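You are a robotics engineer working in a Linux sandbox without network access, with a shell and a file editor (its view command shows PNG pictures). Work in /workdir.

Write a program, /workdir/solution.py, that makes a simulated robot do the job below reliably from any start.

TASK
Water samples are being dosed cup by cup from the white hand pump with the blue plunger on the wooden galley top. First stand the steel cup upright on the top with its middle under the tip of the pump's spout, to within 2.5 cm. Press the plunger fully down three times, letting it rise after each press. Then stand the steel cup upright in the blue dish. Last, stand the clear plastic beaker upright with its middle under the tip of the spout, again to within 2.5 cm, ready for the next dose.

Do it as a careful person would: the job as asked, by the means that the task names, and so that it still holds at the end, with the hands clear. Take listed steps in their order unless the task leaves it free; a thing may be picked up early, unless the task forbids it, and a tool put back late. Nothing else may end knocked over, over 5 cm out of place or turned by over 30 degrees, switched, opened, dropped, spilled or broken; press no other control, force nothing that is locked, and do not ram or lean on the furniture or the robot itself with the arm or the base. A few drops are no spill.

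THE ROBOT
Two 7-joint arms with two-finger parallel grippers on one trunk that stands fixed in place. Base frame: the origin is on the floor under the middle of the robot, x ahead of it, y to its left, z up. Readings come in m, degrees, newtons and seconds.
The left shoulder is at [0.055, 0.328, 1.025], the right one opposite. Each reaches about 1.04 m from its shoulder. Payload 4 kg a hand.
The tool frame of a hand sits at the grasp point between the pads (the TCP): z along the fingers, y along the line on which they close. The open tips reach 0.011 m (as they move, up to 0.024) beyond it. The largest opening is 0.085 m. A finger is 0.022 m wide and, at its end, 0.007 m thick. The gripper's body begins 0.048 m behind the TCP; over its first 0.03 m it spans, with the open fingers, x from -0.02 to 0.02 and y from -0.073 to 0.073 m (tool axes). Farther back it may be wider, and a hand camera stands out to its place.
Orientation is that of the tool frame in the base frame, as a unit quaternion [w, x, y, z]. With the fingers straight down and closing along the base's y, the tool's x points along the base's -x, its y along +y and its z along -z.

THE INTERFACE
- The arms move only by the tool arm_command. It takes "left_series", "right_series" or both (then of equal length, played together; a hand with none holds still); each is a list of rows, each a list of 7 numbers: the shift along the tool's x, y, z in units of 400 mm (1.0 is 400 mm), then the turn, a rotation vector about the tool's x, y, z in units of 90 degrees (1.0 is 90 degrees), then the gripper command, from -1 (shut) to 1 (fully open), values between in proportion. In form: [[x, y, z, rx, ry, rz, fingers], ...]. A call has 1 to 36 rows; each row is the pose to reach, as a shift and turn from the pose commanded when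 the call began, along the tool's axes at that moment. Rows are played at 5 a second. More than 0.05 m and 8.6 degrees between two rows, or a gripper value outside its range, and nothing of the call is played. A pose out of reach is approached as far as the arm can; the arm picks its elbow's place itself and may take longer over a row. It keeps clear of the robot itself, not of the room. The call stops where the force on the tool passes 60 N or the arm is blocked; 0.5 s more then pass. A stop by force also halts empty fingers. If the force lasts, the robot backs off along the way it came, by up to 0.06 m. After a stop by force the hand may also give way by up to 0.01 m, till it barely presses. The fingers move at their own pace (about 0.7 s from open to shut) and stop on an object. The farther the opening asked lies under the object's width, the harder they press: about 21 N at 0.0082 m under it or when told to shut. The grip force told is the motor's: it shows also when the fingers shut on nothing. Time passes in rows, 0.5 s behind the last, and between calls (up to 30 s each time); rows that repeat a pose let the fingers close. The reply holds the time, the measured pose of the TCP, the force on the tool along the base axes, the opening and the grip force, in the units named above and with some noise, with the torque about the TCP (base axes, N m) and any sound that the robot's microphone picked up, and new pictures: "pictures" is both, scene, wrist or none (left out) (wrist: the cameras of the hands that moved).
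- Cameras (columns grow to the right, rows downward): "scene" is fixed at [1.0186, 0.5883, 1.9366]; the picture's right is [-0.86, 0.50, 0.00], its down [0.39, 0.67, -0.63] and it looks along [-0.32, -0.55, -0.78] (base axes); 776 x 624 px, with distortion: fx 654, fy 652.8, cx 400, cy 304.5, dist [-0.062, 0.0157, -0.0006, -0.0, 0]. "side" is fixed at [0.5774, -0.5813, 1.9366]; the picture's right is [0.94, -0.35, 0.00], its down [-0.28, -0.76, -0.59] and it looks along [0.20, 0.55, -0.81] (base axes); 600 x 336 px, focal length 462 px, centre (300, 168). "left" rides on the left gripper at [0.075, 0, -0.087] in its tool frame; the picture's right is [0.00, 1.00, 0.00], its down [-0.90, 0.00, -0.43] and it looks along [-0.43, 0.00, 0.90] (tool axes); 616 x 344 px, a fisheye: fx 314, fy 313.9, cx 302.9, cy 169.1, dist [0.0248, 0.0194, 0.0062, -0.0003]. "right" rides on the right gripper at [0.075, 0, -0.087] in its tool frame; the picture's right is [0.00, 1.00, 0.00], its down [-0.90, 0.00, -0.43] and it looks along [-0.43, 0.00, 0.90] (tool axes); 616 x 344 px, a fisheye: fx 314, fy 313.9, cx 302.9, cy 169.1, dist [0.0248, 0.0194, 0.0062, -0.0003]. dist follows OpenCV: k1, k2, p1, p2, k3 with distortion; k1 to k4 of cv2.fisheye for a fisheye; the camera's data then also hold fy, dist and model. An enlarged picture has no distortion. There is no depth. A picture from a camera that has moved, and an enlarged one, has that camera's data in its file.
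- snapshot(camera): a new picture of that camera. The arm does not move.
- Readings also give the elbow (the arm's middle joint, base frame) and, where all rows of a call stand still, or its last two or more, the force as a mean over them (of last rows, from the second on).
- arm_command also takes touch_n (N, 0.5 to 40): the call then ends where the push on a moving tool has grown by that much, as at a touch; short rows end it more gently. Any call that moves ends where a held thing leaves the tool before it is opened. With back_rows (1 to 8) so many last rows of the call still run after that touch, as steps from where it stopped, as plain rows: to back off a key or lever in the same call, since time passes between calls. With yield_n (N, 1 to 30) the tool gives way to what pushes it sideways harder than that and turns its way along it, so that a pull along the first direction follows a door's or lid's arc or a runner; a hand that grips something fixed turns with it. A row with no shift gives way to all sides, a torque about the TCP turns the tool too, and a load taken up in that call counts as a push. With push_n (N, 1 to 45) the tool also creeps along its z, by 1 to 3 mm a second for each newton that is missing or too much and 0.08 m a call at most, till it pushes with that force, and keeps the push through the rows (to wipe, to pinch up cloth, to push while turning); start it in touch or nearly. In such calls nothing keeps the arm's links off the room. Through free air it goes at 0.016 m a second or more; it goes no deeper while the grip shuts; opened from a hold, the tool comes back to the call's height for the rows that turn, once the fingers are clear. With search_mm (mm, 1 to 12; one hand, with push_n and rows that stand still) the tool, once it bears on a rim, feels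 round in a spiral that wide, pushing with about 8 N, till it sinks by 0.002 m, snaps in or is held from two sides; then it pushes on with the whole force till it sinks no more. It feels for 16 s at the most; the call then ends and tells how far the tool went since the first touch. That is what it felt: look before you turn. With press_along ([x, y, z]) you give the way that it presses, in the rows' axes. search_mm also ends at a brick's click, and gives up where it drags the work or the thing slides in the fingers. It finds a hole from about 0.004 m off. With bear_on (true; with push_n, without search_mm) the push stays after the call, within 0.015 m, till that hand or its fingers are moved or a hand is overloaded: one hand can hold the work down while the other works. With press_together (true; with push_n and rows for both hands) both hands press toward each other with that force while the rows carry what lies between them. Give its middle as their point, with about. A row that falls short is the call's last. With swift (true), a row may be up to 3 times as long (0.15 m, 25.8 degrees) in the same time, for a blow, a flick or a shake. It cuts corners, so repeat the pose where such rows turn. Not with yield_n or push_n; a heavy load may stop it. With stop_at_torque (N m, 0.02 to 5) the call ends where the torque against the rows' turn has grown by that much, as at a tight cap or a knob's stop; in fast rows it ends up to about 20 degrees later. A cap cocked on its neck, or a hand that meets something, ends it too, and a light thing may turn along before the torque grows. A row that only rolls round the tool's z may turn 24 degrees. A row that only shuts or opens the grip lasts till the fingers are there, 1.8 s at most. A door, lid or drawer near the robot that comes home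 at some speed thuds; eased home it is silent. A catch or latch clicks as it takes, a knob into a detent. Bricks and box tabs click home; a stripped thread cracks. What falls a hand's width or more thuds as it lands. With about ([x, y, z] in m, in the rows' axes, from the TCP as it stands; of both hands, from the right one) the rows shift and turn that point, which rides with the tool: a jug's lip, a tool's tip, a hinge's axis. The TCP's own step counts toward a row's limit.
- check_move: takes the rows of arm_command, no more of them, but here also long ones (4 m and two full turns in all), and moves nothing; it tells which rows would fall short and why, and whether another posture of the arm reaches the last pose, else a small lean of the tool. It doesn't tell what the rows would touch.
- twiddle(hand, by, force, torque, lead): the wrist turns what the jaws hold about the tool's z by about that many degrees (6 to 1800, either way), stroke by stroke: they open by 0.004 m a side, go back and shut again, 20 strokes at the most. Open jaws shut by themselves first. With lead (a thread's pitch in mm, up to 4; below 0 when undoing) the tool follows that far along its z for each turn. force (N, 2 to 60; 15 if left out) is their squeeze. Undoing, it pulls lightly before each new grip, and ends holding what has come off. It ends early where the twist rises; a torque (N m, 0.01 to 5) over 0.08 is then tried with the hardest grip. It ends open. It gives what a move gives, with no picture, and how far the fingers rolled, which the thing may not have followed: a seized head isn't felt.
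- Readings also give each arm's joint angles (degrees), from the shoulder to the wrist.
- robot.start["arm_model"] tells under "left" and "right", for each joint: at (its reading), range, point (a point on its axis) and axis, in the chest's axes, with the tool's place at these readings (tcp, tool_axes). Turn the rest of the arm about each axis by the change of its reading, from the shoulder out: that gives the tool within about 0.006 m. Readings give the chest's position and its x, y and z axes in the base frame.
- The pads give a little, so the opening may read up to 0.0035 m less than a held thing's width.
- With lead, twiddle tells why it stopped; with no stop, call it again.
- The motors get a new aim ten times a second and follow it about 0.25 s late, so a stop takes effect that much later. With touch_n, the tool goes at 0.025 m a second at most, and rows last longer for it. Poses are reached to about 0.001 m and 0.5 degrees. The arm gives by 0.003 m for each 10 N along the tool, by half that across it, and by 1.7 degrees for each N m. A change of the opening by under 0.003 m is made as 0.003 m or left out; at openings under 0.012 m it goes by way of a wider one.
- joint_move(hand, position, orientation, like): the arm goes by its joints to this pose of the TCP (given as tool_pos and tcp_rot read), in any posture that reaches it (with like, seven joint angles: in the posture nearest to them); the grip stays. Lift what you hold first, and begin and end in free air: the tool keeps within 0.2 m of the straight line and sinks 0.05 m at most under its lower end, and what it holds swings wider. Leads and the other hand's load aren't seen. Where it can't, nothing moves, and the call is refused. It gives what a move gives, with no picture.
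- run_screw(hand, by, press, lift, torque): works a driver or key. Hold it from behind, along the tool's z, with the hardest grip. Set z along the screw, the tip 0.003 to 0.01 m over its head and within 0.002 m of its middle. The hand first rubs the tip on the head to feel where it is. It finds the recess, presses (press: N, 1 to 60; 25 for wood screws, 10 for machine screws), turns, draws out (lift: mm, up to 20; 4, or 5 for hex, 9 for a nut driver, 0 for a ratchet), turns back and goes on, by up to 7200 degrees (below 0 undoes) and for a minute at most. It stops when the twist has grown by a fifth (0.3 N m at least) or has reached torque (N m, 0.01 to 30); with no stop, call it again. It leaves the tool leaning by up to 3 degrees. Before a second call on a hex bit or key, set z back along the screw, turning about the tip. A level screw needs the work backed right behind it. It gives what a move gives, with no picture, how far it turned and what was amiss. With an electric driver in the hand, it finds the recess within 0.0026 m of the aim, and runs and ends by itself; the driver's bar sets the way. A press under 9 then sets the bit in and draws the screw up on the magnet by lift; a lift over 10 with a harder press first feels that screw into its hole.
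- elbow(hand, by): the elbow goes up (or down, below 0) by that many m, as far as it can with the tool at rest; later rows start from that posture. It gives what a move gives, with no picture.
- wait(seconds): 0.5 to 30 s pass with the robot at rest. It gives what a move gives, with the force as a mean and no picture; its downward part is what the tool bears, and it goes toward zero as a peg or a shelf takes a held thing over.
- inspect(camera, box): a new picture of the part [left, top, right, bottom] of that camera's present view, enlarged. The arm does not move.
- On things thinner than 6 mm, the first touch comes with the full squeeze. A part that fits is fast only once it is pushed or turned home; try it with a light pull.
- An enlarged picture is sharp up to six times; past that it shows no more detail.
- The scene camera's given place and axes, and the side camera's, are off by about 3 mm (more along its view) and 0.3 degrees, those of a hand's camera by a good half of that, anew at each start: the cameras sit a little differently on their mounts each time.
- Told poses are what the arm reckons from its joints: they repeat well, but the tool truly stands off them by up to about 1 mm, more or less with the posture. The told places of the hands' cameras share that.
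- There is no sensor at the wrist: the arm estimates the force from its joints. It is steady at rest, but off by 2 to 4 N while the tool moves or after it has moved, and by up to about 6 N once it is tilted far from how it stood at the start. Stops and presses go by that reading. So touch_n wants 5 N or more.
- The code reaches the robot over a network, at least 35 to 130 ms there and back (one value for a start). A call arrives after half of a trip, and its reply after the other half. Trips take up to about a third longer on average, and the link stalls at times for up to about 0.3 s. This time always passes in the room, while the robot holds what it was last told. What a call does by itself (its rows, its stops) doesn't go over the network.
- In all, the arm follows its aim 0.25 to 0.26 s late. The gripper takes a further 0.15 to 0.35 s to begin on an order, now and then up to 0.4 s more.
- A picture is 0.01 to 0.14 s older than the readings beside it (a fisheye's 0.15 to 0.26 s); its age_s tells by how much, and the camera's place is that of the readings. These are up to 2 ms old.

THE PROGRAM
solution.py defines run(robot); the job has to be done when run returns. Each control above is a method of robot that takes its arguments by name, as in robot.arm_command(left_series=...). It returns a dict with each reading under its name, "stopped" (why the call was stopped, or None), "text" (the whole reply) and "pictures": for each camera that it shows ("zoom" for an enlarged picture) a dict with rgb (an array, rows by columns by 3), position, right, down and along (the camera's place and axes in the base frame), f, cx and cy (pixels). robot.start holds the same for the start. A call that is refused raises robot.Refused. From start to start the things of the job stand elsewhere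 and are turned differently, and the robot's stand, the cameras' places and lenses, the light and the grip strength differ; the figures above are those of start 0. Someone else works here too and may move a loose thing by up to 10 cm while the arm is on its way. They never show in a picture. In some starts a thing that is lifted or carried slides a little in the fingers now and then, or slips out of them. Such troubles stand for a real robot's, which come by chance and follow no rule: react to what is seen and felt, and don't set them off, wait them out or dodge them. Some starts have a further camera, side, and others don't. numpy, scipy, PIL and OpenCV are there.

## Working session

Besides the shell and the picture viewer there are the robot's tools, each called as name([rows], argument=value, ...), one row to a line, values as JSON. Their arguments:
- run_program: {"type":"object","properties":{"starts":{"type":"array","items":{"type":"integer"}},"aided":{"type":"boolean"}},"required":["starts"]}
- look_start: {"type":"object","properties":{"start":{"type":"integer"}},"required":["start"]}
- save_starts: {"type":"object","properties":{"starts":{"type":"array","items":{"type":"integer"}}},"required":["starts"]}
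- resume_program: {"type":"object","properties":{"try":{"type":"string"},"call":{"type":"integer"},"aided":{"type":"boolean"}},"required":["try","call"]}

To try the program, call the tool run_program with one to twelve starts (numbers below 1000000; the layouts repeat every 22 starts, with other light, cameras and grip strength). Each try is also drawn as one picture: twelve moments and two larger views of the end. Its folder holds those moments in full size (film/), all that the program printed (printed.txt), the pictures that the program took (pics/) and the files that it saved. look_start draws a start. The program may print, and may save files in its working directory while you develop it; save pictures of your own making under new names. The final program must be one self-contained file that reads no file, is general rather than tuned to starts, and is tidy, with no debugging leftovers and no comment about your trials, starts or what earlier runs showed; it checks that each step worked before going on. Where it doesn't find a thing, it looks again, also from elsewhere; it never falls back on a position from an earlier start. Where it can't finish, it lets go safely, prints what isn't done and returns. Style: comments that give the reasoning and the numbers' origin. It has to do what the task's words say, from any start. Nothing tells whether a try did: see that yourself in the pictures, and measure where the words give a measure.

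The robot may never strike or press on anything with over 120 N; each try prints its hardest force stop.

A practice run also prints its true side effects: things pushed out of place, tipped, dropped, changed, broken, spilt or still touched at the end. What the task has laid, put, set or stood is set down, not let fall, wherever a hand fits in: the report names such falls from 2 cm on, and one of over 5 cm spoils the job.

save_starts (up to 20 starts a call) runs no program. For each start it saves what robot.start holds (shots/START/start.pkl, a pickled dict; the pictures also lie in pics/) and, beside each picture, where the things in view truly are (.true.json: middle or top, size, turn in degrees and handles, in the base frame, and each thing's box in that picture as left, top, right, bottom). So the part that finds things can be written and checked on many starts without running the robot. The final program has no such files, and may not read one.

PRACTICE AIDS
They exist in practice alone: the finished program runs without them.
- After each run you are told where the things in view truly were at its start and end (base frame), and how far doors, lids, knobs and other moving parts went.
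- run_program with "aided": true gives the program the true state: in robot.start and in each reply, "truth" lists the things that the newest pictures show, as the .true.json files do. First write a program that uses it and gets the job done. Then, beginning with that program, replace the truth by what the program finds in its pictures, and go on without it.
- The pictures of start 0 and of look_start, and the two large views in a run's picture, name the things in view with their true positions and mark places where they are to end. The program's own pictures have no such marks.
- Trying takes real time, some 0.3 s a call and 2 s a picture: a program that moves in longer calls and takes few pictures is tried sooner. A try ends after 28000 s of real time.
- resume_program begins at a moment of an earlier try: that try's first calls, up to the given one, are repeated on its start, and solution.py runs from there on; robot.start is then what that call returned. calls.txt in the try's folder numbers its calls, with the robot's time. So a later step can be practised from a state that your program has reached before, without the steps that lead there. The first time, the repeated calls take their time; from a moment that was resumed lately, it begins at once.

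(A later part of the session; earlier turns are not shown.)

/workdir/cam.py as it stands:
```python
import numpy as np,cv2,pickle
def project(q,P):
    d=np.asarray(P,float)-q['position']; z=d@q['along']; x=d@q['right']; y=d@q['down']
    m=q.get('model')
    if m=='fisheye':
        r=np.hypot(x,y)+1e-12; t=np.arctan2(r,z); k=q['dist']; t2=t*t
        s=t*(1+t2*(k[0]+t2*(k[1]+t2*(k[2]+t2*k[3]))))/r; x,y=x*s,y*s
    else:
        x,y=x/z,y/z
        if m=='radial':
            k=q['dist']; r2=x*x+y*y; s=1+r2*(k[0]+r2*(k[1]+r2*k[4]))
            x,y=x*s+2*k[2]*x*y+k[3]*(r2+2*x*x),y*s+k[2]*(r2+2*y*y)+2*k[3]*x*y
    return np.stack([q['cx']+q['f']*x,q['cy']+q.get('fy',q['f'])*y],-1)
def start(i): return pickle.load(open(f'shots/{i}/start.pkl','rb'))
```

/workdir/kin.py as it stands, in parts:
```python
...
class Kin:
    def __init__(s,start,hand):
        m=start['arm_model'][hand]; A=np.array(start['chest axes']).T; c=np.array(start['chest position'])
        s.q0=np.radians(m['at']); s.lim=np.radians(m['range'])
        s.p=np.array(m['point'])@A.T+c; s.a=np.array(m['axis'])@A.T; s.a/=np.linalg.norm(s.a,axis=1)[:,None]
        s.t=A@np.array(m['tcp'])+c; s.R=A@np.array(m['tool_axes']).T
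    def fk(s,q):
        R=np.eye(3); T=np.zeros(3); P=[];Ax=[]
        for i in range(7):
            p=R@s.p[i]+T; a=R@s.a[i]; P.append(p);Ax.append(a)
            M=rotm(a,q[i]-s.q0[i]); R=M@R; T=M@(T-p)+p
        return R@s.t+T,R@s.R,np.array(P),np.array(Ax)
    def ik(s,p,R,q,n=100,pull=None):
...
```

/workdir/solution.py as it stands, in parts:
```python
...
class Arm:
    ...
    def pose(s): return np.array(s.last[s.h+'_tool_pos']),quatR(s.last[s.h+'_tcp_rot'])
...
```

View /workdir/v/a.png

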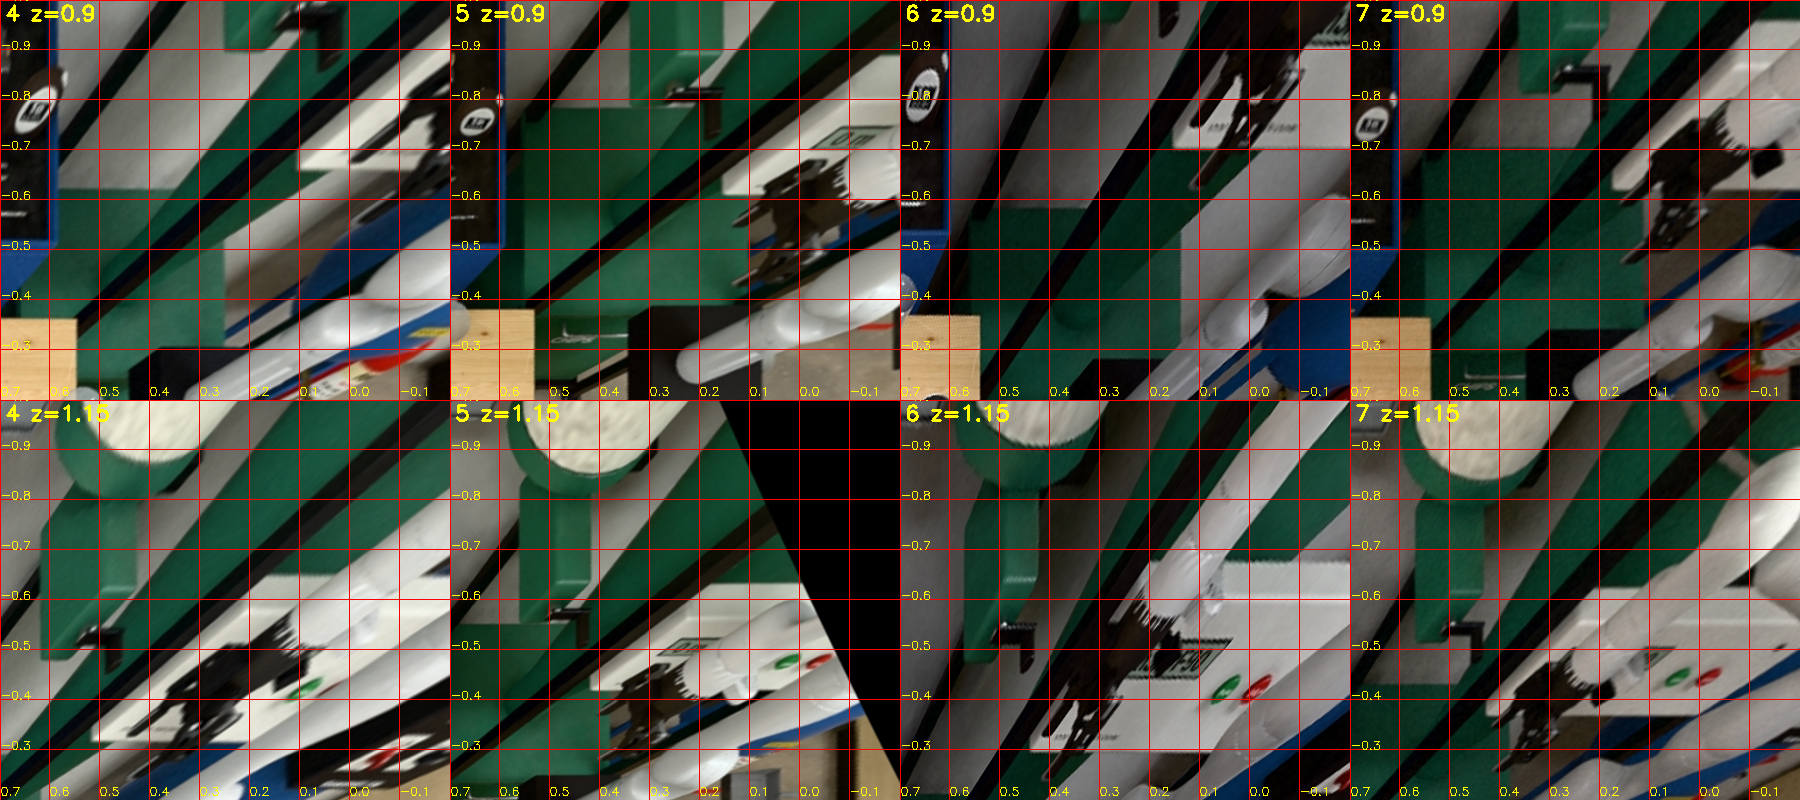

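```bash
cd /workdir; cat > t6.py <<'E'
import re,ast,numpy as np
from kin import *
from cam import start
np.set_printoptions(precision=1,suppress=True,linewidth=170)
k=Kin(start(8),'right')
Q=[];N=[]
for l in open('runs/005_start8/printed.txt'):
    m=re.match(r'(\w+) t .* q (\[.*?\])',l)
    if m: N.append(m[1]);Q.append(np.radians(ast.literal_eval(m[2])))
def swivel(q):
    t,R,P,A=k.fk(q); S=P[1];E=P[3];W=P[5]; n=(W-S)/np.linalg.norm(W-S)
    up=np.array([0,0,1.])-n*n[2]; up/=np.linalg.norm(up); lf=np.cross(up,n)
    return np.degrees(np.arctan2((E-S)@lf,(E-S)@up))
for i in range(len(Q)-1):
    if N[i+1]=='step': continue
    p0,R0,_,_=k.fk(Q[i]); p1,R1,_,_=k.fk(Q[i+1]); rv=Rot.from_matrix(R0.T@R1).as_rotvec()
    q=Q[i].copy()
    for t in np.linspace(0,1,30)[1:]:
        q,e=k.ik(p0+t*(p1-p0),R0@Rot.from_rotvec(rv*t).as_matrix(),q)
    print(N[i+1].ljust(7),np.degrees(Q[i+1]),np.degrees(q),'swivel %.1f -> %.1f  pinv %.1f'%(swivel(Q[i]),swivel(Q[i+1]),swivel(q)))
E
python3 t6.py
```

```text
ready   [ 8.6  2.7  1.7 99.3 -4.2 33.1  5.7] [ 8.5  2.7  1.6 99.3 -4.2 33.1  5.7] swivel 0.0 -> 0.0  pinv 0.0
stand   [-36.5  33.  -76.3 119.7 -47.4 -13.4  78. ] [   1.7   13.5  -18.3  120.7 -116.1   21.5  134.7] swivel 0.0 -> -37.6  pinv -5.2
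near    [-34.5  35.2 -74.  121.3 -38.2 -16.1  71.5] [-35.2  37.2 -76.5 121.3 -44.  -18.   78.4] swivel -37.6 -> -38.7  pinv -41.5
in      [-21.2  53.  -66.9 119.  -29.1 -30.8  72.1] [-21.3  53.2 -67.2 119.  -29.5 -31.   72.7] swivel -38.7 -> -49.2  pinv -49.5
shut    [-21.5  52.7 -66.9 119.1 -29.2 -30.6  72. ] [-21.5  52.8 -66.9 119.1 -29.2 -30.6  72.1] swivel -49.2 -> -49.0  pinv -49.0
lift    [-23.8  32.5 -64.2 111.9 -44.9 -10.2  73.9] [-23.7  32.4 -64.  111.9 -44.2 -10.1  73.1] swivel -49.0 -> -33.0  pinv -32.8
carry   [-20.3  32.7 -36.3  96.1 -69.9 -19.9  79.7] [-20.7  32.9 -37.   96.1 -70.  -20.3  80.1] swivel -33.0 -> -20.8  pinv -21.3
low     [-24.2  45.7 -44.9 102.6 -43.5 -34.8  61. ] [-24.   45.5 -44.4 102.6 -43.3 -34.6  60.6] swivel -20.8 -> -31.7  pinv -31.3
under   [-17.5  51.3 -37.4  85.2 -54.3 -25.1  73.2] [-17.3  51.2 -37.   85.2 -54.1 -24.9  72.8] swivel -31.7 -> -29.4  pinv -29.1
down    [-18.2  52.1 -38.5  85.9 -50.6 -26.5  70.6] [-18.3  52.2 -38.8  85.9 -50.8 -26.6  71. ] swivel -29.4 -> -30.5  pinv -30.8
open    [-17.7  51.7 -37.6  85.5 -52.4 -25.6  71.7] [-17.8  51.7 -37.7  85.5 -52.4 -25.7  71.7] swivel -30.5 -> -29.7  pinv -29.8
back    [-22.3  43.9 -42.2  97.2 -51.3 -29.4  67.5] [-21.9  43.6 -41.4  97.2 -51.1 -29.   66.9] swivel -29.7 -> -29.3  pinv -28.7
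up      [ -23.4   31.4  -44.2   84.4 -103.5  -24.8  116.4] [ -22.7   31.   -42.9   84.5 -104.4  -24.1  116.8] swivel -29.3 -> -25.1  pinv -24.2
over    [ -13.8   54.1  -50.5   47.8 -110.6  -36.7  143.5] [ -13.7   54.   -50.    47.8 -111.1  -36.5  143.6] swivel -25.1 -> -43.3  pinv -42.9
bottom  [ -14.    54.6  -45.9   53.7 -105.3  -31.1  134.3] [ -14.    54.6  -45.9   53.7 -105.3  -31.1  134.3] swivel -39.0 -> -39.0  pinv -39.0
rise    [ -13.5   54.9  -50.6   47.6 -110.   -37.5  143.2] [ -13.5   54.9  -50.4   47.6 -110.2  -37.4  143.2] swivel -39.0 -> -43.7  pinv -43.5
press2  [ -14.1   53.9  -44.1   56.1 -102.   -28.4  129.7] [ -14.    53.8  -43.8   56.1 -102.3  -28.3  129.8] swivel -43.7 -> -37.1  pinv -36.9
rise    [ -13.8   55.2  -51.    48.  -109.5  -37.2  143.1] [ -13.8   55.2  -50.8   48.  -109.7  -37.1  143.1] swivel -37.1 -> -44.0  pinv -43.9
away    [ -25.5   31.2  -48.1   82.6 -107.5  -27.6  121.7] [ -26.2   31.7  -49.5   82.6 -106.4  -28.3  121.2] swivel -44.0 -> -27.1  pinv -28.1
```

```bash
cd /workdir; head -1 runs/005_start8/printed.txt; mkdir -p src; cat > src/00_head.py <<'E'
"""Dose a steel cup at the galley pump, stand it in the dish, and put the beaker under the spout.

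Things are found by fitting their known outlines to the pictures. The spout leaves no room for a
hand above a vessel, so both are taken from the side, with the fingers dipped and the hand's camera
on top. Every move is first played through on a model of the arm, the hand and what is on the top.

Lengths are in m, angles in radians. A "stance" of the hand is [x, y, z, heading, dip].
"""
import itertools
from dataclasses import dataclass

import cv2
import numpy as np
from scipy import ndimage
from scipy.spatial.transform import Rotation

# Sizes of the furniture and the things, measured in enlarged pictures.
TOP_Z = 0.900                          # the galley top over the floor
TOP_HALF = np.array([0.39, 0.24])      # half its length and depth
CAP_R, CAP_Z, CAP_THICK = 0.0225, 1.095, 0.016
STROKE = 0.030                         # the plunger's travel
BARREL_R, BARREL_Z = 0.020, 1.035
PLATE_HALF, PLATE_Z = 0.035, 0.906     # the pump's square foot
SPOUT_R = 0.0065
SPOUT = np.array([[0.020, 1.016], [0.085, 1.030], [0.094, 1.025], [0.100, 1.011]])  # (out, z)
DISH_HALF, DISH_Z, DISH_FLOOR = np.array([0.06, 0.08]), 0.935, 0.003


@dataclass(frozen=True)
class Vessel:
    """A slightly conical cup: the radii of its foot and rim, and its height."""
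    name: str
    foot: float
    rim: float
    height: float


CUP = Vessel("steel cup", 0.030, 0.036, 0.080)
BEAKER = Vessel("clear beaker", 0.032, 0.040, 0.075)
DISH, PUMP, TOP = "blue dish", "pump", "galley top"


class GiveUp(Exception):
    """The job can't be carried on safely."""


def unit(angle):
    return np.stack([np.cos(angle), np.sin(angle)], -1)


def bearing(vector):
    return np.arctan2(vector[1], vector[0])


def wrap(angle):
    return (angle + np.pi) % (2 * np.pi) - np.pi


def length(vectors):
    return np.linalg.norm(vectors, axis=-1)


def to_local(points, pose):
    """The x and y of points in the frame of a pose [x, y, turn] on the top."""
    return (points[..., :2] - pose[:2]) @ unit(np.array([pose[2], pose[2] + np.pi / 2])).T


def spout_tip(pump):
    return pump[:2] + SPOUT[-1, 0] * unit(pump[2])
E
cat > src/30_plan.py <<'E'


# ------------------------------------------------------------------------------------ planning

GRIP_HEIGHT = 0.052    # over a vessel's foot: above its centre of mass, so that it hangs upright
GRIP_SHORT = 0.002     # the TCP stays short of the axis: the beaker's rim then clears the palm
NEAR = 0.065           # so far back along the fingers, the open tips are clear of a vessel
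HOVER_BACK, HOVER_Z = 0.13, 1.16       # over the plunger's height, with the target in view
SKIM = 0.011           # lift under the spout, whose tip is only 0.024 over the cup's rim
LIFTS = (0.02, 0.05, 0.105)            # to clear the bare top, the dish's wall, the other vessel
DIPS = np.radians([30, 42, 20])        # usual; steep, over a neighbour; flat, for a long reach
MARGIN = 0.007         # the least gap that a plan may leave; things are known to about 0.003
OVERHANG = 0.085       # what stands beside the galley isn't mapped: keep within this of its ends
FOLDED, STRETCHED = 0.27, 0.727        # shoulder to wrist, with the elbow at 139 and 17 degrees
WRIST_BACK = 0.31      # from the TCP to the wrist joint

# The open hand as balls (x, y, z, radius) in the tool frame: fingers, knuckles and palm on both
# sides, the housing up to the wrist, and the camera with its mount.
HAND = np.array(
    [[0, s * y, z, r] for s in (-1, 1) for y, z, r in (
        (0.046, 0.004, 0.012), (0.052, -0.020, 0.014), (0.058, -0.042, 0.017),
        (0.053, -0.065, 0.022), (0.020, -0.068, 0.022), (0.030, -0.095, 0.035))]
    + [[0, 0, -z, 0.046] for z in (0.12, 0.16, 0.20, 0.25, 0.31)]
    + [[0.075, 0, -0.105, 0.03], [0.06, 0.025, -0.165, 0.03], [0.06, -0.025, -0.165, 0.03]])
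LINK_R = 0.05


def tool_axes(stances):
    """The tool's axes as columns: z along the heading and dipped, x (the camera's side) up."""
    heading, dip = stances[..., 3], stances[..., 4:5]
    ahead = np.concatenate([unit(heading), np.zeros_like(dip)], -1)
    z = ahead * np.cos(dip) - np.sin(dip) * [0, 0, 1]
    x = ahead * np.sin(dip) + np.cos(dip) * [0, 0, 1]
    return np.stack([x, np.cross(z, x), z], -1)


def shifted(stance, ahead=0.0, up=0.0):
    return stance + np.r_[ahead * unit(stance[3]), up, 0, 0]


def grip_stance(spot, floor, heading, dip):
    return shifted(np.r_[spot[:2], floor + GRIP_HEIGHT, heading, dip], -GRIP_SHORT)


def near_stance(stance):
    return shifted(stance, -NEAR * np.cos(stance[4]), NEAR * np.sin(stance[4]))


def hover_stance(stance):
    return shifted(stance, -HOVER_BACK, HOVER_Z - stance[2])


def densify(stances, step=0.015):
    """Stances along the straight lines between the given ones; 4 degrees count as 0.015 m."""
    path = [stances[0]]
    for goal in stances[1:]:
        change = goal - path[-1]
        change[3] = wrap(change[3])
        count = max(1, int(np.ceil(max(length(change[:3]), 0.215 * abs(change[3:]).max()) / step)))
        path.extend(path[-1] + np.outer(np.arange(1, count + 1) / count, change))
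    return np.array(path)


def hand_balls(tcp, axes):
    return tcp[..., None, :] + HAND[:, :3] @ np.swapaxes(axes, -1, -2)


def segment_distance(points, a, b):
    along = np.clip((points - a) @ (b - a) / ((b - a) @ (b - a)), 0, 1)
    return length(points - a - along[..., None] * (b - a))


def prism_distance(points, beside, top):
    """Distance to an upright solid, from the distance beside its outline and its top's height."""
    above = points[..., 2] - top
    outside = np.hypot(np.maximum(beside, 0), np.maximum(above, 0))
    return outside + np.minimum(np.maximum(beside, above), 0)


def thing_distance(points, thing, pose):
    if thing == DISH:
        beside = (abs(to_local(points, pose)) - DISH_HALF).max(-1)
        return prism_distance(points, beside, DISH_Z)
    radial = length(points[..., :2] - pose[:2])
    if thing != PUMP:
        return prism_distance(points, radial - thing.rim, TOP_Z + DISH_FLOOR + thing.height)
    tube = np.c_[pose[:2] + np.outer(SPOUT[:, 0], unit(pose[2])), SPOUT[:, 1]]
    plate = (abs(to_local(points, pose)) - PLATE_HALF).max(-1)
    return np.min([prism_distance(points, radial - CAP_R, CAP_Z),
                   prism_distance(points, plate, PLATE_Z + 0.005),       # with its bolt heads
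                   *(segment_distance(points, a, b) - SPOUT_R for a, b in zip(tube, tube[1:]))], 0)


def on_top(spot, top, inset):
    return bool((abs(to_local(spot, top)) <= TOP_HALF - inset).all())


class Chain:
    """One arm's kinematics, from the model that the robot gives; works on batches of postures."""

    def __init__(self, start, side):
        model = start["arm_model"][side]
        chest, origin = np.array(start["chest axes"]), np.array(start["chest position"])
        self.at, self.limits = np.radians(model["at"]), np.radians(model["range"])
        self.points = np.array(model["point"]) @ chest + origin
        self.axes = np.array(model["axis"]) @ chest
        self.axes /= length(self.axes)[:, None]
        self.tcp = np.array(model["tcp"]) @ chest + origin
        self.tool = (np.array(model["tool_axes"]) @ chest).T
        self.shoulder = np.r_[self.points[0, :2], self.points[1, 2]]
        self.skew = np.cross(np.eye(3), self.axes[:, None])

    def forward(self, postures):
        """TCP, tool axes, and each joint's point and axis."""
        angle = (postures - self.at)[..., None, None]
        turns = np.eye(3) + np.sin(angle) * self.skew + (1 - np.cos(angle)) * self.skew @ self.skew
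        frame, shift = np.tile(np.eye(3), (len(postures), 1, 1)), np.zeros((len(postures), 3))
        points, axes = [], []
        for joint in range(7):
            points.append(frame @ self.points[joint] + shift)
            axes.append(frame @ self.axes[joint])
            frame = frame @ turns[:, joint]
            shift = points[-1] - frame @ self.points[joint]
        return frame @ self.tcp + shift, frame @ self.tool, np.stack(points, 1), np.stack(axes, 1)

    def solve(self, postures, stance, rounds):
        """Least-motion steps to a stance: in slow rows the arm picks its posture the same way."""
        wanted = tool_axes(stance)
        for _ in range(rounds):
            tcp, tool, points, axes = self.forward(postures)
            twist = 0.5 * np.cross(tool, wanted, axis=-2).sum(-1)
            error = np.c_[stance[:3] - tcp, WRIST_BACK * twist]
            jacobian = np.concatenate([np.cross(axes, tcp[:, None] - points), WRIST_BACK * axes], 2)
            square = np.swapaxes(jacobian, 1, 2) @ jacobian + 1e-5 * np.eye(6)
            step = (jacobian @ np.linalg.solve(square, error[..., None]))[..., 0]
            postures = postures + step / np.maximum(1, abs(step).max(1, keepdims=True) / 0.3)
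        return postures, length(error) + length(tool[..., 0] - wanted[:, 0]) * 0.02

    def postures_at(self, stance):
        """Elbow-up postures for a stance, with the elbow swung and the wrist bent either way."""
        wrist = stance[:3] - WRIST_BACK * tool_axes(stance)[:, 2]
        sign = np.sign(self.axes[0, 2])
        base = sign * bearing(wrist - self.shoulder)
        seeds = [[base + 0.6 * sign * swing, 0.45, swing, 1.6, roll, bend, -roll]
                 for swing in (-1.2, -0.6, 0, 0.6, 1.2) for roll in (-0.8, 0.8)
                 for bend in (-0.6, 0.6)]
        postures, error = self.solve(np.array(seeds), stance, 25)
        return postures[error < 1e-3]

    def track(self, postures, path):
        """The postures along a path, for each first one, and the worst miss of each."""
        trail, worst = [], 0
        for stance in path:
            postures, error = self.solve(postures, stance, 3)
            trail.append(postures)
            worst = np.maximum(worst, error)
        return np.stack(trail, 1), worst

    def balls(self, postures):
        """Balls along the upper arm and the forearm, then those of the hand, and their radii."""
        tcp, tool, points, _ = self.forward(postures)
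        links = [points[:, a] + share * (points[:, b] - points[:, a])
                 for a, b in ((1, 3), (3, 5)) for share in (0.4, 0.7, 1.0)]
        return (np.concatenate([np.stack(links, 1), hand_balls(tcp, tool)], 1),
                np.r_[[LINK_R] * len(links), HAND[:, 3]])


@dataclass
class Goal:
    """Where a vessel is to stand: under the spout (PUMP), in the DISH, or at a spot of the TOP."""
    kind: str
    spot: np.ndarray = None

    def place(self, places):
        if self.kind == TOP:
            return self.spot
        return spout_tip(places[PUMP]) if self.kind == PUMP else places[DISH][:2]

    def floor(self):
        return TOP_Z + DISH_FLOOR * (self.kind == DISH)


@dataclass
class Plan:
    """A way for one arm: its posture at the first stance, and the stances of each leg."""
    arm: "Arm"
    posture: np.ndarray
    approach: list
    carry: list
    enter: list
    cost: float


class Planner:
    """Chooses arm, posture, headings and route for things at the given places."""

    def __init__(self, arms, places):
        self.arms, self.places = arms, places

    def gaps(self, arm, points, skip=()):
        """Distances to the things, the top, the bounds beside it, the mast and the other arm."""
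        gaps = [thing_distance(points, thing, pose) for thing, pose in self.places.items()
                if thing != TOP and thing not in skip]
        # The robot's mast stands between the shoulders; its parts get a berth of 0.04.
        gaps.append(length(points[..., :2]) - 0.08)
        for other in self.arms:
            if other is not arm:
                centres, radii = other.idle_balls()
                gaps.append((length(points[..., None, :] - centres) - radii).min(-1) - 0.04)
        if TOP not in skip:
            gaps += [points[..., 2] - TOP_Z, self.inside(points)]
        return np.min(gaps, 0)

    def inside(self, points):
        return TOP_HALF[0] + OVERHANG - abs(to_local(points, self.places[TOP])[..., 0])

    def hand_gap(self, arm, stances, skip):
        """The hand's least gap along some stances; below zero also where they're out of reach."""
        path = densify(stances)
        balls = hand_balls(path[:, :3], tool_axes(path))
        reach = length(path[:, :3] - WRIST_BACK * tool_axes(path)[..., 2] - arm.chain.shoulder)
        if reach.min() < FOLDED or reach.max() > STRETCHED:
            return -1.0
        return (self.gaps(arm, balls, skip) - HAND[:, 3]).min()

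    def load_gap(self, arm, stances, vessel, skip=()):
        """The least gap of the hand and of the vessel that it holds."""
        gap = self.hand_gap(arm, stances, [vessel])
        if gap < 0:
            return gap
        path = densify(stances)
        around = unit(np.linspace(0, 2 * np.pi, 16, endpoint=False))
        skin = np.vstack([np.c_[around * np.interp(share, [0, 1], [vessel.foot, vessel.rim]),
                                np.full(16, share * vessel.height - GRIP_HEIGHT)]
                          for share in (0, 0.4, 1)])
        return min(gap, self.gaps(arm, path[:, None, :3] + skin, [vessel, TOP, *skip]).min())

    def under_spout(self, spot):
        return length(spot[:2] - spout_tip(self.places[PUMP])) < NEAR

    def headings(self, arm, spot):
        """Headings to try, each with a cost that grows off the line from the shoulder."""
        straight = bearing(spot[:2] - arm.chain.shoulder[:2])
        return [(straight + off, 0.5 * off ** 2) for off in np.radians(np.arange(-90, 91, 10))]

    def spout_doors(self, arm, stance, vessel):
        """The best way in under the spout at skimming height: from the front or from a side."""
        low = shifted(stance, up=SKIM)
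        ways = []
        for off in np.radians([0, -40, 40, -80, 80]):
            door = low + np.r_[(NEAR + 0.005) * unit(self.places[PUMP][2] + off), 0, 0, 0]
            gap = self.load_gap(arm, [shifted(door, up=0.04), door, low], vessel)
            ways.append((min(gap, 0.012) - 0.001 * abs(wrap(self.places[PUMP][2] + off - stance[3]
                                                            - np.pi)), gap, [door, low]))
        return max(ways, key=lambda way: way[0])[1:]

    @staticmethod
    def tightness(gap):
        """Cost of a gap: none from 0.03 m on, as much as a heading 115 degrees off at MARGIN."""
        return 2.0 * (max(0.03 - gap, 0) / (0.03 - MARGIN)) ** 2

    def picks(self, arm, vessel, dip):
        """Ways to take a vessel, as (cost, stances that approach, stances that leave)."""
        spot = self.places[vessel]
        floor = TOP_Z + DISH_FLOOR * in_dish(spot, self.places[DISH], 0)
        for heading, cost in self.headings(arm, spot):
            grip = grip_stance(spot, floor, heading, dip)
            approach = [hover_stance(grip), near_stance(grip), grip]
            gap, leave = self.hand_gap(arm, approach, [vessel]), [shifted(grip, up=SKIM)]
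            cost += self.tightness(gap)
            if gap >= MARGIN and self.under_spout(spot):
                gap, leave = self.spout_doors(arm, grip, vessel)
            if gap >= MARGIN:
                yield cost, approach, leave[::-1]

    def drops(self, arm, vessel, dip, goal):
        """Ways to set a vessel down, as (cost, stances from the last look to the goal)."""
        centre = goal.place(self.places)
        # The dish is 0.042 wider than the cup: 0.012 of that may be spent on a long reach.
        for short, (heading, cost) in itertools.product(
                (0, 0.012) if goal.kind == DISH else (0,), self.headings(arm, centre)):
            stand = shifted(grip_stance(centre, goal.floor(), heading, dip), -short)
            gap = self.hand_gap(arm, [stand, near_stance(stand), hover_stance(stand)], [vessel])
            if gap < MARGIN:
                continue
            cost += self.tightness(gap) + 80 * short
            if goal.kind == PUMP:
                gap, enter = self.spout_doors(arm, stand, vessel)
            else:
                enter = [shifted(stand, up=LIFTS[goal.kind == DISH])]
                gap = self.load_gap(arm, [enter[0], stand], vessel, [DISH] * (goal.kind == DISH))
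            if gap >= MARGIN:
                yield cost, enter + [stand]

    def route(self, arm, vessel, start, end):
        """The lowest clear way for a held vessel, straight or by one bend, and always over wood."""
        across = np.r_[unit(bearing(end - start) + np.pi / 2), 0, 0, 0]
        for lift, bend in itertools.product(LIFTS, (0, 0.06, -0.06, 0.12, -0.12)):
            z = max(TOP_Z + GRIP_HEIGHT + lift, end[2])
            first, last = np.r_[start[:2], z, start[3:]], np.r_[end[:2], z, end[3:]]
            middle = (first + last) / 2 + bend * across
            middle[3] = first[3] + wrap(last[3] - first[3]) / 2
            if bend and not on_top(middle, self.places[TOP], 0.05):
                continue
            # A tight start or end is no fault of the route; between them it keeps a wider gap.
            ends = min(self.load_gap(arm, [stance], vessel) for stance in (first, last))
            if (self.load_gap(arm, [start, first], vessel, [DISH]) >= MARGIN / 2
                    and self.load_gap(arm, [last, end], vessel) >= MARGIN
                    and self.load_gap(arm, [first, middle, last], vessel)
                    >= np.clip(ends - 0.002, MARGIN, 0.02)):
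                return [first, middle, last, end], 6 * lift + 2 * abs(bend)
        return None, np.inf

    def strain(self, arm, postures, stances):
        """For each first posture, the cost of the arm's motion; infinite where it won't do."""
        trail, miss = arm.chain.track(postures, densify(stances))
        flat = trail.reshape(-1, 7)
        balls = arm.chain.balls(flat)[0][:, :6]
        gap = (self.gaps(arm, balls) - LINK_R).reshape(len(trail), -1).min(1)
        sag = (arm.chain.shoulder[2] - balls[:, 2, 2]).reshape(len(trail), -1).max(1)
        room = np.minimum(trail - arm.chain.limits[:, 0], arm.chain.limits[:, 1] - trail)
        room[..., 3] *= 2          # the elbow's angle is fixed by the reach and doesn't drift
        steps = abs(np.diff(trail, axis=1)).max(2)
        # Near a straight wrist the joints race and the arm swings its elbow in its own way.
        straight = abs(trail[..., 5]).min(1)
        good = ((miss < 0.002) & (gap > MARGIN) & (sag < -0.05) & (steps.max(1) < 0.25)
                & (room.min((1, 2)) > np.radians(8)) & (straight > np.radians(7)))
        cost = (0.15 * steps.sum(1) + 3 * np.maximum(0.35 - straight, 0)
                + 20 * np.maximum(0.06 - gap, 0) + np.maximum(0.5 - room.min((1, 2)), 0))
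        return np.where(good, cost, np.inf)

    def swing(self, arm, posture):
        """The postures by which the arm gets to another through free air, or None."""
        now = arm.posture
        balls, radii = arm.chain.balls(now[None])
        # A part that starts outside the bounds may stay as far out, but go no farther.
        excused = np.minimum(self.inside(balls[0]) - radii - 0.015, 0)
        raised = (now + posture) / 2 - [0, 0.15, 0, 0.15, 0, 0, 0]
        for middle in ((now + posture) / 2, raised):
            line = np.vstack([np.linspace(now, middle, 15), np.linspace(middle, posture, 15)])
            balls, radii = arm.chain.balls(line)
            gaps = np.minimum(self.gaps(arm, balls, [TOP]), balls[..., 2] - TOP_Z - 0.05) - radii
            if (gaps >= np.minimum(gaps[0] - 0.005, 0.02)).all() and \
                    (self.inside(balls) - radii >= excused).all():
                return [middle, posture]
        return None

    def best_posture(self, arm, stances):
        """The cheapest posture to begin these stances in that the arm can get to, and its cost."""
        postures = arm.chain.postures_at(stances[0])
        if len(postures):
            costs = self.strain(arm, postures, stances) + 0.1 * abs(postures - arm.posture).max(1)
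            for index in np.argsort(costs):
                if np.isfinite(costs[index]) and self.swing(arm, postures[index]):
                    return postures[index], costs[index]
        return None, np.inf

    def transfer(self, vessel, goal, wanted=5):
        """The best of the first few workable plans to take a vessel to a goal, or None."""
        options = []
        for arm, (rank, dip) in itertools.product(self.arms, enumerate(DIPS)):
            picks = list(self.picks(arm, vessel, dip))
            drops = list(self.drops(arm, vessel, dip, goal)) if picks else []
            options += [(pick[0] + drop[0] + 0.5 * (rank > 0), arm, pick, drop)
                        for pick in picks for drop in drops]
        plans = []
        for cost, arm, (_, approach, leave), (_, enter) in shortlist(options):
            route, detour = self.route(arm, vessel, leave[-1], enter[0])
            if route:
                away = [near_stance(enter[-1]), hover_stance(enter[-1])]
                posture, strain = self.best_posture(arm, approach + leave + route + enter + away)
                if posture is not None:
                    plans.append(Plan(arm, posture, approach, leave + route, enter,
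                                      cost + detour + strain))
            if len(plans) == wanted:
                break
        return min(plans, key=lambda plan: plan.cost, default=None)

    def delivery(self, arm, vessel, goal):
        """A plan from where the arm stands with the vessel in its hand, or None."""
        now = arm.stance
        leave = [now]
        if self.under_spout(now) and now[2] < TOP_Z + GRIP_HEIGHT + LIFTS[0]:
            leave += self.spout_doors(arm, shifted(now, up=-SKIM), vessel)[1][:1]
        options = [(cost + 0.3 * abs(wrap(enter[0][3] - now[3])), enter)
                   for cost, enter in self.drops(arm, vessel, now[4], goal)]
        for cost, enter in shortlist(options):
            route, _ = self.route(arm, vessel, leave[-1], enter[0])
            away = [near_stance(enter[-1]), hover_stance(enter[-1])]
            if route and np.isfinite(
                    self.strain(arm, arm.posture[None], leave + route + enter + away)[0]):
                return Plan(arm, arm.posture, [], leave + route, enter, cost)
        return None

    def pressing(self):
        """A plan whose stances are: watching cup and plunger, over the cap, and at full depth."""
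        pump, plans = self.places[PUMP], []
        for arm, dip in itertools.product(self.arms, DIPS):
            for heading, cost in self.headings(arm, pump)[5:-5]:
                over = shifted(press_stance(pump, heading, dip), up=PRESS_CLEAR)
                deep = shifted(over, up=-PRESS_CLEAR - STROKE)
                watch = shifted(over, -0.2, HOVER_Z - over[2])
                if self.hand_gap(arm, [watch, over, deep], [PUMP]) >= MARGIN:
                    plans.append((cost + abs(dip - DIPS[0]), arm, [watch, over, deep]))
        for cost, arm, stances in shortlist(plans):
            posture, _ = self.best_posture(arm, stances + stances[1::-1])
            if posture is not None:
                return Plan(arm, posture, stances, [], [], cost)
        return None

    def free_spots(self, vessel):
        """Spots of the top with room for a hand all round, the nearest to the vessel first."""
        top = self.places[TOP]
        grid = np.array(list(itertools.product(np.arange(-0.3, 0.31, 0.05), (-0.15, -0.05, 0.05))))
        spots = top[:2] + grid @ unit(np.array([top[2], top[2] + np.pi / 2]))
        points = np.c_[spots, np.full(len(spots), TOP_Z)]
        room = np.min([thing_distance(points, thing, pose) for thing, pose in self.places.items()
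                       if thing not in (TOP, vessel)]
                      + [length(spots - spout_tip(self.places[PUMP])) - 0.1], 0)
        spots = spots[room > 0.09]
        return spots[np.argsort(length(spots - self.places[vessel][:2]))]

    def detour(self, vessel, goal):
        """Where no plan leads to the goal: a vessel to move first, and the free spot for it.

        The other vessel is moved if it is what's in the way. Otherwise this one is set down on
        the way, to be taken again at another angle or by the other arm.
        """
        other = BEAKER if vessel == CUP else CUP
        cleared = {thing: pose for thing, pose in self.places.items() if thing != other}
        in_the_way = other in self.places and Planner(self.arms, cleared).transfer(vessel, goal, 1)
        for mover in [other, vessel] if in_the_way else [vessel, other]:
            if mover not in self.places or (mover == CUP and vessel == BEAKER):
                continue           # the dosed cup stays in its dish
            for spot in self.free_spots(mover)[:16]:
                after = Planner(self.arms, {**self.places, mover: np.r_[spot, 0]})
                if after.transfer(vessel, goal, 1) and self.transfer(mover, Goal(TOP, spot), 1):
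                    return mover, Goal(TOP, spot)
        return None


def shortlist(options, most=60):
    return sorted(options, key=lambda option: option[0])[:most]


def in_dish(spot, dish, inset):
    return bool((abs(to_local(spot, dish)) <= DISH_HALF - inset).all())


PRESS_CLEAR = 0.015    # the fingertips' gap over the raised plunger


def press_stance(pump, heading, dip):
    """The stance at which the lower edge of the shut fingertips touches the cap's middle."""
    stance = np.r_[pump[:2], CAP_Z, heading, dip]
    edge = tool_axes(stance) @ [-0.011, 0, 0.024]      # half a finger's width; the shut tips' reach
    return stance - np.r_[edge, 0, 0]
E
cat > tplan.py <<'E'
import json,time,sys,pickle
exec(open('src/00_head.py').read()+open('src/30_plan.py').read())
np.set_printoptions(precision=3,suppress=True,linewidth=170)
def start(i): return pickle.load(open(f'shots/{i}/start.pkl','rb'))
def places_of(things):
    th={t['name']:t for t in things}; P={}
    for n,k in [('steel cup',CUP),('mixing beaker',BEAKER),('weighing dish',DISH)]:
        if n in th: P[k]=np.r_[th[n]['centre'][:2],np.radians(th[n]['yaw'])]
    if 'galley top' in th:
        P[TOP]=np.r_[th['galley top']['top'][:2],np.radians(th['galley top']['yaw'])]
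        if 'galley pump plunger' in th: P[PUMP]=np.r_[th['galley pump plunger']['centre'][:2],P[TOP][2]-np.pi/2]
    return P
def truth(i): return places_of(json.load(open(f'shots/{i}/pics/000_scene.true.json'))['things'])
class FakeArm:
    def __init__(s,st,side): s.side=side; s.chain=Chain(st,side); s.posture=np.radians(st[side+'_joint angles']); s.home=s.posture
    def idle_balls(s):
        b,r=s.chain.balls(s.home[None]); return b[0],r
def desc(p):
    if p is None: return 'NONE'
    if not p.carry: return f'{p.arm.side} dip {np.degrees(p.approach[0][4]):.0f} head {np.degrees(p.approach[0][3]):.0f} q {np.degrees(p.posture).round()}'
    return f'{p.arm.side} dip {np.degrees(p.approach[0][4]):.0f} head {np.degrees(p.approach[0][3]):.0f}->{np.degrees(p.enter[-1][3]):.0f} lift {max(c[2] for c in p.carry)-TOP_Z-GRIP_HEIGHT:.3f} cost {p.cost:.2f} q {np.degrees(p.posture).round()}'
def job(st,P,log=print):
    arms=[FakeArm(st,s) for s in ('right','left')]
    def adv(p):
        for a in arms:
            if a is not p.arm: a.posture=a.home
        s=p.approach+p.carry+p.enter+([near_stance(p.enter[-1]),hover_stance(p.enter[-1])] if p.enter else p.approach[1::-1])
        p.arm.posture=p.arm.chain.track(p.posture[None],densify(s))[0][0,-1]
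    ok=True
    for v,g in [(CUP,Goal(PUMP)),(None,None),(CUP,Goal(DISH)),(BEAKER,Goal(PUMP))]:
        t=time.time(); pl=Planner(arms,P)
        p=pl.pressing() if v is None else pl.transfer(v,g)
        if p is None and v:
            d=pl.detour(v,g); log('   detour',d,'%.1fs'%(time.time()-t))
            if d:
                p=pl.transfer(*d); log('     ',desc(p)); adv(p); P[d[0]]=np.r_[d[1].spot,0]; p=pl.transfer(v,g)
        log('  ',v.name if v else 'press',desc(p),'%.1fs'%(time.time()-t))
        if p: adv(p)
        else: ok=False
        if v: P[v]=np.r_[g.place(P),0]
    return ok
if __name__=='__main__':
  for i in map(int,sys.argv[1:]):
    print('start',i); job(start(i),truth(i))
E
(python3 tplan.py 0 1 2 3 4 5 6 7 8 9 10 > /tmp/a.txt &  python3 tplan.py 11 12 13 14 15 16 17 18 19 20 21 > /tmp/b.txt; wait); cat /tmp/a.txt /tmp/b.txt | sed 's/  */ /g'
```

```text
[ 7.1979  2.7205  0.0451 99.4467 -3.704  32.9244  5.1302] 3.5975836623435624e-06
start 0
 steel cup left dip 30 head -19->-36 lift 0.020 cost 0.76 q [-18. 33. -60. 87. 79. 30. -60.] 0.7s
 press right dip 30 head 5 q [ 41. 22. 50. 95. -68. 20. 58.] 0.1s
 detour None 8.4s
 steel cup NONE 8.4s
 clear beaker left dip 30 head -46->-36 lift 0.020 cost 1.19 q [ 58. -5. 58. 117. -67. 39. 93.] 1.4s
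start 1
 steel cup right dip 30 head -73->-86 lift 0.020 cost 0.94 q [ -32. 13. -59. 107. 69. 90. -117.] 0.8s
 press right dip 30 head -54 q [ 26. -28. 52. 125. 84. 37. -77.] 0.1s
 detour None 9.2s
 steel cup NONE 9.2s
 clear beaker right dip 30 head -101->-86 lift 0.020 cost 1.25 q [ -22. -1. -30. 115. 55. 92. -120.] 1.2s
start 2
 steel cup left dip 30 head -12->5 lift 0.020 cost 0.81 q [ 63. 42. 131. 124. -90. 89. 93.] 0.7s
 press left dip 30 head 9 q [ 52. 28. 90. 105. -87. 37. 72.] 0.1s
 detour None 9.1s
 steel cup NONE 9.1s
 clear beaker left dip 30 head 19->-5 lift 0.020 cost 0.49 q [ 44. 29. 92. 107. -88. 38. 72.] 0.7s
start 3
 steel cup right dip 30 head 44->2 lift 0.020 cost 1.18 q [ 56. -2. 59. 116. -70. 42. 94.] 1.1s
 press right dip 30 head 2 q [ 38. 21. 50. 95. -68. 20. 58.] 0.1s
 detour None 8.4s
 steel cup NONE 8.4s
 clear beaker right dip 30 head 11->2 lift 0.020 cost 0.76 q [ 69. 44. 80. 81. -72. 34. 34.] 0.7s
start 4
 steel cup right dip 30 head 13->2 lift 0.020 cost 0.85 q [ 64. 50. 79. 69. -72. 38. 27.] 0.7s
 press right dip 30 head 2 q [ 38. 21. 50. 95. -68. 20. 58.] 0.1s
 detour None 7.1s
 steel cup NONE 7.1s
 clear beaker right dip 30 head 0->-18 lift 0.020 cost 0.88 q [ 25. -4. -26. 118. -111. -44. 85.] 1.5s
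start 5
 detour (Vessel(name='clear beaker', foot=0.032, rim=0.04, height=0.075), Goal(kind='galley top', spot=array([ 0.63, -0.28]))) 1.2s
 left dip 30 head -33->-47 lift 0.020 cost 0.85 q [ 26. 44. -52. 64. 83. 45. -62.]
 steel cup right dip 30 head 19->-18 lift 0.020 cost 0.79 q [ 18. 13. -26. 101. -106. -25. 100.] 2.7s
 press right dip 30 head 2 q [ 38. 21. 50. 95. -68. 20. 58.] 0.1s
 detour None 7.7s
 steel cup NONE 7.7s
 clear beaker right dip 30 head -15->-18 lift 0.020 cost 0.85 q [ 11. -7. -25. 120. -112. -44. 85.] 1.4s
start 6
 detour (Vessel(name='clear beaker', foot=0.032, rim=0.04, height=0.075), Goal(kind='galley top', spot=array([ 0.63, -0.28]))) 1.9s
 left dip 30 head -33->-47 lift 0.020 cost 0.75 q [ 27. 44. -52. 63. 83. 45. -62.]
 steel cup right dip 30 head 1->-18 lift 0.020 cost 0.87 q [ 33. 4. -15. 110. 73. 42. -94.] 4.5s
 press right dip 30 head 2 q [ 37. 21. 49. 95. 113. -19. -123.] 0.1s
 detour None 7.3s
 steel cup NONE 7.3s
 clear beaker right dip 30 head -15->-18 lift 0.020 cost 0.83 q [ 6. -7. -30. 120. 67. 44. -94.] 1.4s
start 7
 steel cup right dip 30 head 14->-8 lift 0.020 cost 1.28 q [ 21. 14. -17. 98. 70. 24. -76.] 1.0s
 press right dip 30 head 2 q [ 37. 21. 49. 95. 113. -19. -123.] 0.1s
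 detour None 8.5s
 steel cup NONE 8.5s
 clear beaker right dip 30 head 30->2 lift 0.020 cost 0.90 q [ 39. 33. 47. 78. 101. -40. -111.] 0.6s
start 8
 steel cup right dip 30 head 51->2 lift 0.020 cost 1.25 q [ 63. -4. 59. 117. 112. -40. -87.] 1.3s
 press right dip 30 head 2 q [ 37. 21. 49. 95. 113. -20. -123.] 0.1s
 detour None 7.1s
 steel cup NONE 7.1s
 clear beaker right dip 30 head 25->2 lift 0.020 cost 0.82 q [ 47. 14. 54. 104. 100. -33. -96.] 1.0s
start 9
 steel cup left dip 42 head -8->-15 lift 0.020 cost 1.99 q [-30. -23. 18. 120. -38. 58. 71.] 0.7s
 press left dip 30 head 9 q [ 52. 28. 90. 105. -87. 37. 72.] 0.1s
 detour None 8.5s
 steel cup NONE 8.5s
 clear beaker left dip 30 head -10->-5 lift 0.020 cost 0.63 q [ 61. 41. 129. 123. -91. 87. 93.] 0.7s
start 10
 steel cup left dip 30 head 58->15 lift 0.020 cost 0.86 q [ -29. -3. -47. 116. 64. 66. -105.] 0.7s
 press left dip 30 head 9 q [-63. 26. -76. 102. 86. 30. -71.] 0.1s
 detour None 8.6s
 steel cup NONE 8.6s
 clear beaker left dip 30 head 15->15 lift 0.020 cost 0.86 q [ -40. 33. -120. 122. 86. 98. -109.] 0.9s
start 11
 steel cup right dip 30 head -8->-28 lift 0.105 cost 1.78 q [ 34. 26. -51. 91. -99. -87. 72.] 2.8s
 press right dip 30 head 2 q [ 38. 21. 50. 95. -68. 20. 58.] 0.1s
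 detour None 8.0s
 steel cup NONE 8.0s
 clear beaker right dip 30 head 2->-18 lift 0.020 cost 1.17 q [ 18. -8. -33. 120. 66. 43. -93.] 1.2s
start 12
 steel cup right dip 30 head -46->-76 lift 0.020 cost 1.35 q [ 32. 0. -27. 114. 57. 90. -119.] 1.0s
 press right dip 30 head -56 q [-60. -10. -30. 121. 61. 22. -77.] 0.1s
 detour None 8.1s
 steel cup NONE 8.1s
 clear beaker right dip 30 head -24->-56 lift 0.020 cost 0.99 q [-20. 0. -20. 114. 70. 22. -81.] 1.2s
start 13
 steel cup right dip 30 head 29->2 lift 0.050 cost 1.61 q [ 64. 22. 50. 95. -68. 20. 58.] 1.2s
 press right dip 30 head 2 q [ 38. 21. 50. 95. -68. 20. 58.] 0.1s
 detour None 7.1s
 steel cup NONE 7.1s
 clear beaker right dip 30 head 28->2 lift 0.020 cost 0.70 q [ 61. -3. 56. 116. -67. 20. 80.] 1.1s
start 14
 steel cup right dip 42 head -12->-8 lift 0.020 cost 3.56 q [ 53. 5. 5. 99. -131. -59. 99.] 0.7s
 press right dip 30 head 2 q [ 38. 21. 50. 95. -68. 20. 58.] 0.1s
 detour None 7.7s
 steel cup NONE 7.7s
 clear beaker right dip 30 head -16->-18 lift 0.020 cost 0.71 q [ 5. 7. -26. 108. -106. -43. 86.] 1.0s
start 15
 steel cup right dip 30 head -26->-28 lift 0.020 cost 0.99 q [ 20. 23. -44. 92. 77. 84. -108.] 0.8s
 press right dip 30 head 2 q [ 37. 21. 49. 95. 113. -20. -123.] 0.1s
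 detour None 8.2s
 steel cup NONE 8.2s
 clear beaker right dip 30 head -26->-18 lift 0.020 cost 0.99 q [ 32. -2. -19. 116. 66. 67. -106.] 0.8s
start 16
 steel cup right dip 30 head 32->-18 lift 0.020 cost 1.23 q [ 11. 48. -54. 57. 69. 36. -38.] 2.3s
 press right dip 30 head 2 q [ 37. 21. 49. 95. 113. -19. -122.] 0.1s
 detour None 8.4s
 steel cup NONE 8.4s
 clear beaker right dip 30 head 23->2 lift 0.020 cost 0.91 q [ 37. 24. 49. 91. 99. -37. -102.] 0.8s
start 17
 steel cup right dip 42 head 45->2 lift 0.105 cost 2.09 q [ 55. 7. 58. 100. -53. 51. 72.] 2.0s
 press right dip 30 head 2 q [ 38. 21. 50. 95. -68. 20. 58.] 0.1s
 detour None 7.7s
 steel cup NONE 7.7s
 clear beaker right dip 30 head -11->-18 lift 0.020 cost 0.72 q [ 10. 5. -26. 110. -106. -43. 85.] 1.2s
start 18
 steel cup right dip 30 head 17->2 lift 0.020 cost 1.27 q [ 53. 20. 51. 97. -68. 19. 59.] 1.0s
 press right dip 30 head 2 q [ 38. 21. 50. 95. -68. 20. 58.] 0.1s
 detour None 8.4s
 steel cup NONE 8.4s
 clear beaker right dip 30 head -27->-18 lift 0.020 cost 0.88 q [ 16. -2. -33. 116. -115. -67. 74.] 0.8s
start 19
 steel cup right dip 30 head 47->2 lift 0.020 cost 0.71 q [ 67. 14. 78. 109. -82. 57. 98.] 1.1s
 press right dip 30 head 2 q [ 38. 21. 50. 95. -68. 20. 59.] 0.1s
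 detour None 7.3s
 steel cup NONE 7.3s
 clear beaker right dip 30 head 2->-8 lift 0.020 cost 0.97 q [ 23. 20. -25. 91. -104. -44. 92.] 1.1s
start 20
 steel cup right dip 30 head 10->-8 lift 0.020 cost 1.39 q [ 13. -0. -20. 115. 70. 22. -81.] 1.5s
 press right dip 30 head 2 q [ 37. 21. 49. 95. 113. -20. -123.] 0.1s
 detour None 7.4s
 steel cup NONE 7.4s
 clear beaker right dip 30 head 24->2 lift 0.020 cost 0.84 q [ 45. 16. 53. 101. 100. -34. -97.] 0.9s
start 21
 steel cup right dip 30 head -51->-28 lift 0.020 cost 1.53 q [ 65. 33. 28. 71. -135. -84. 81.] 0.9s
 press right dip 30 head 2 q [ 38. 21. 50. 95. -68. 20. 58.] 0.1s
 detour None 8.0s
 steel cup NONE 8.0s
 clear beaker right dip 30 head -21->-18 lift 0.020 cost 0.76 q [ 3. -3. -26. 117. -110. -44. 85.] 1.2s
```

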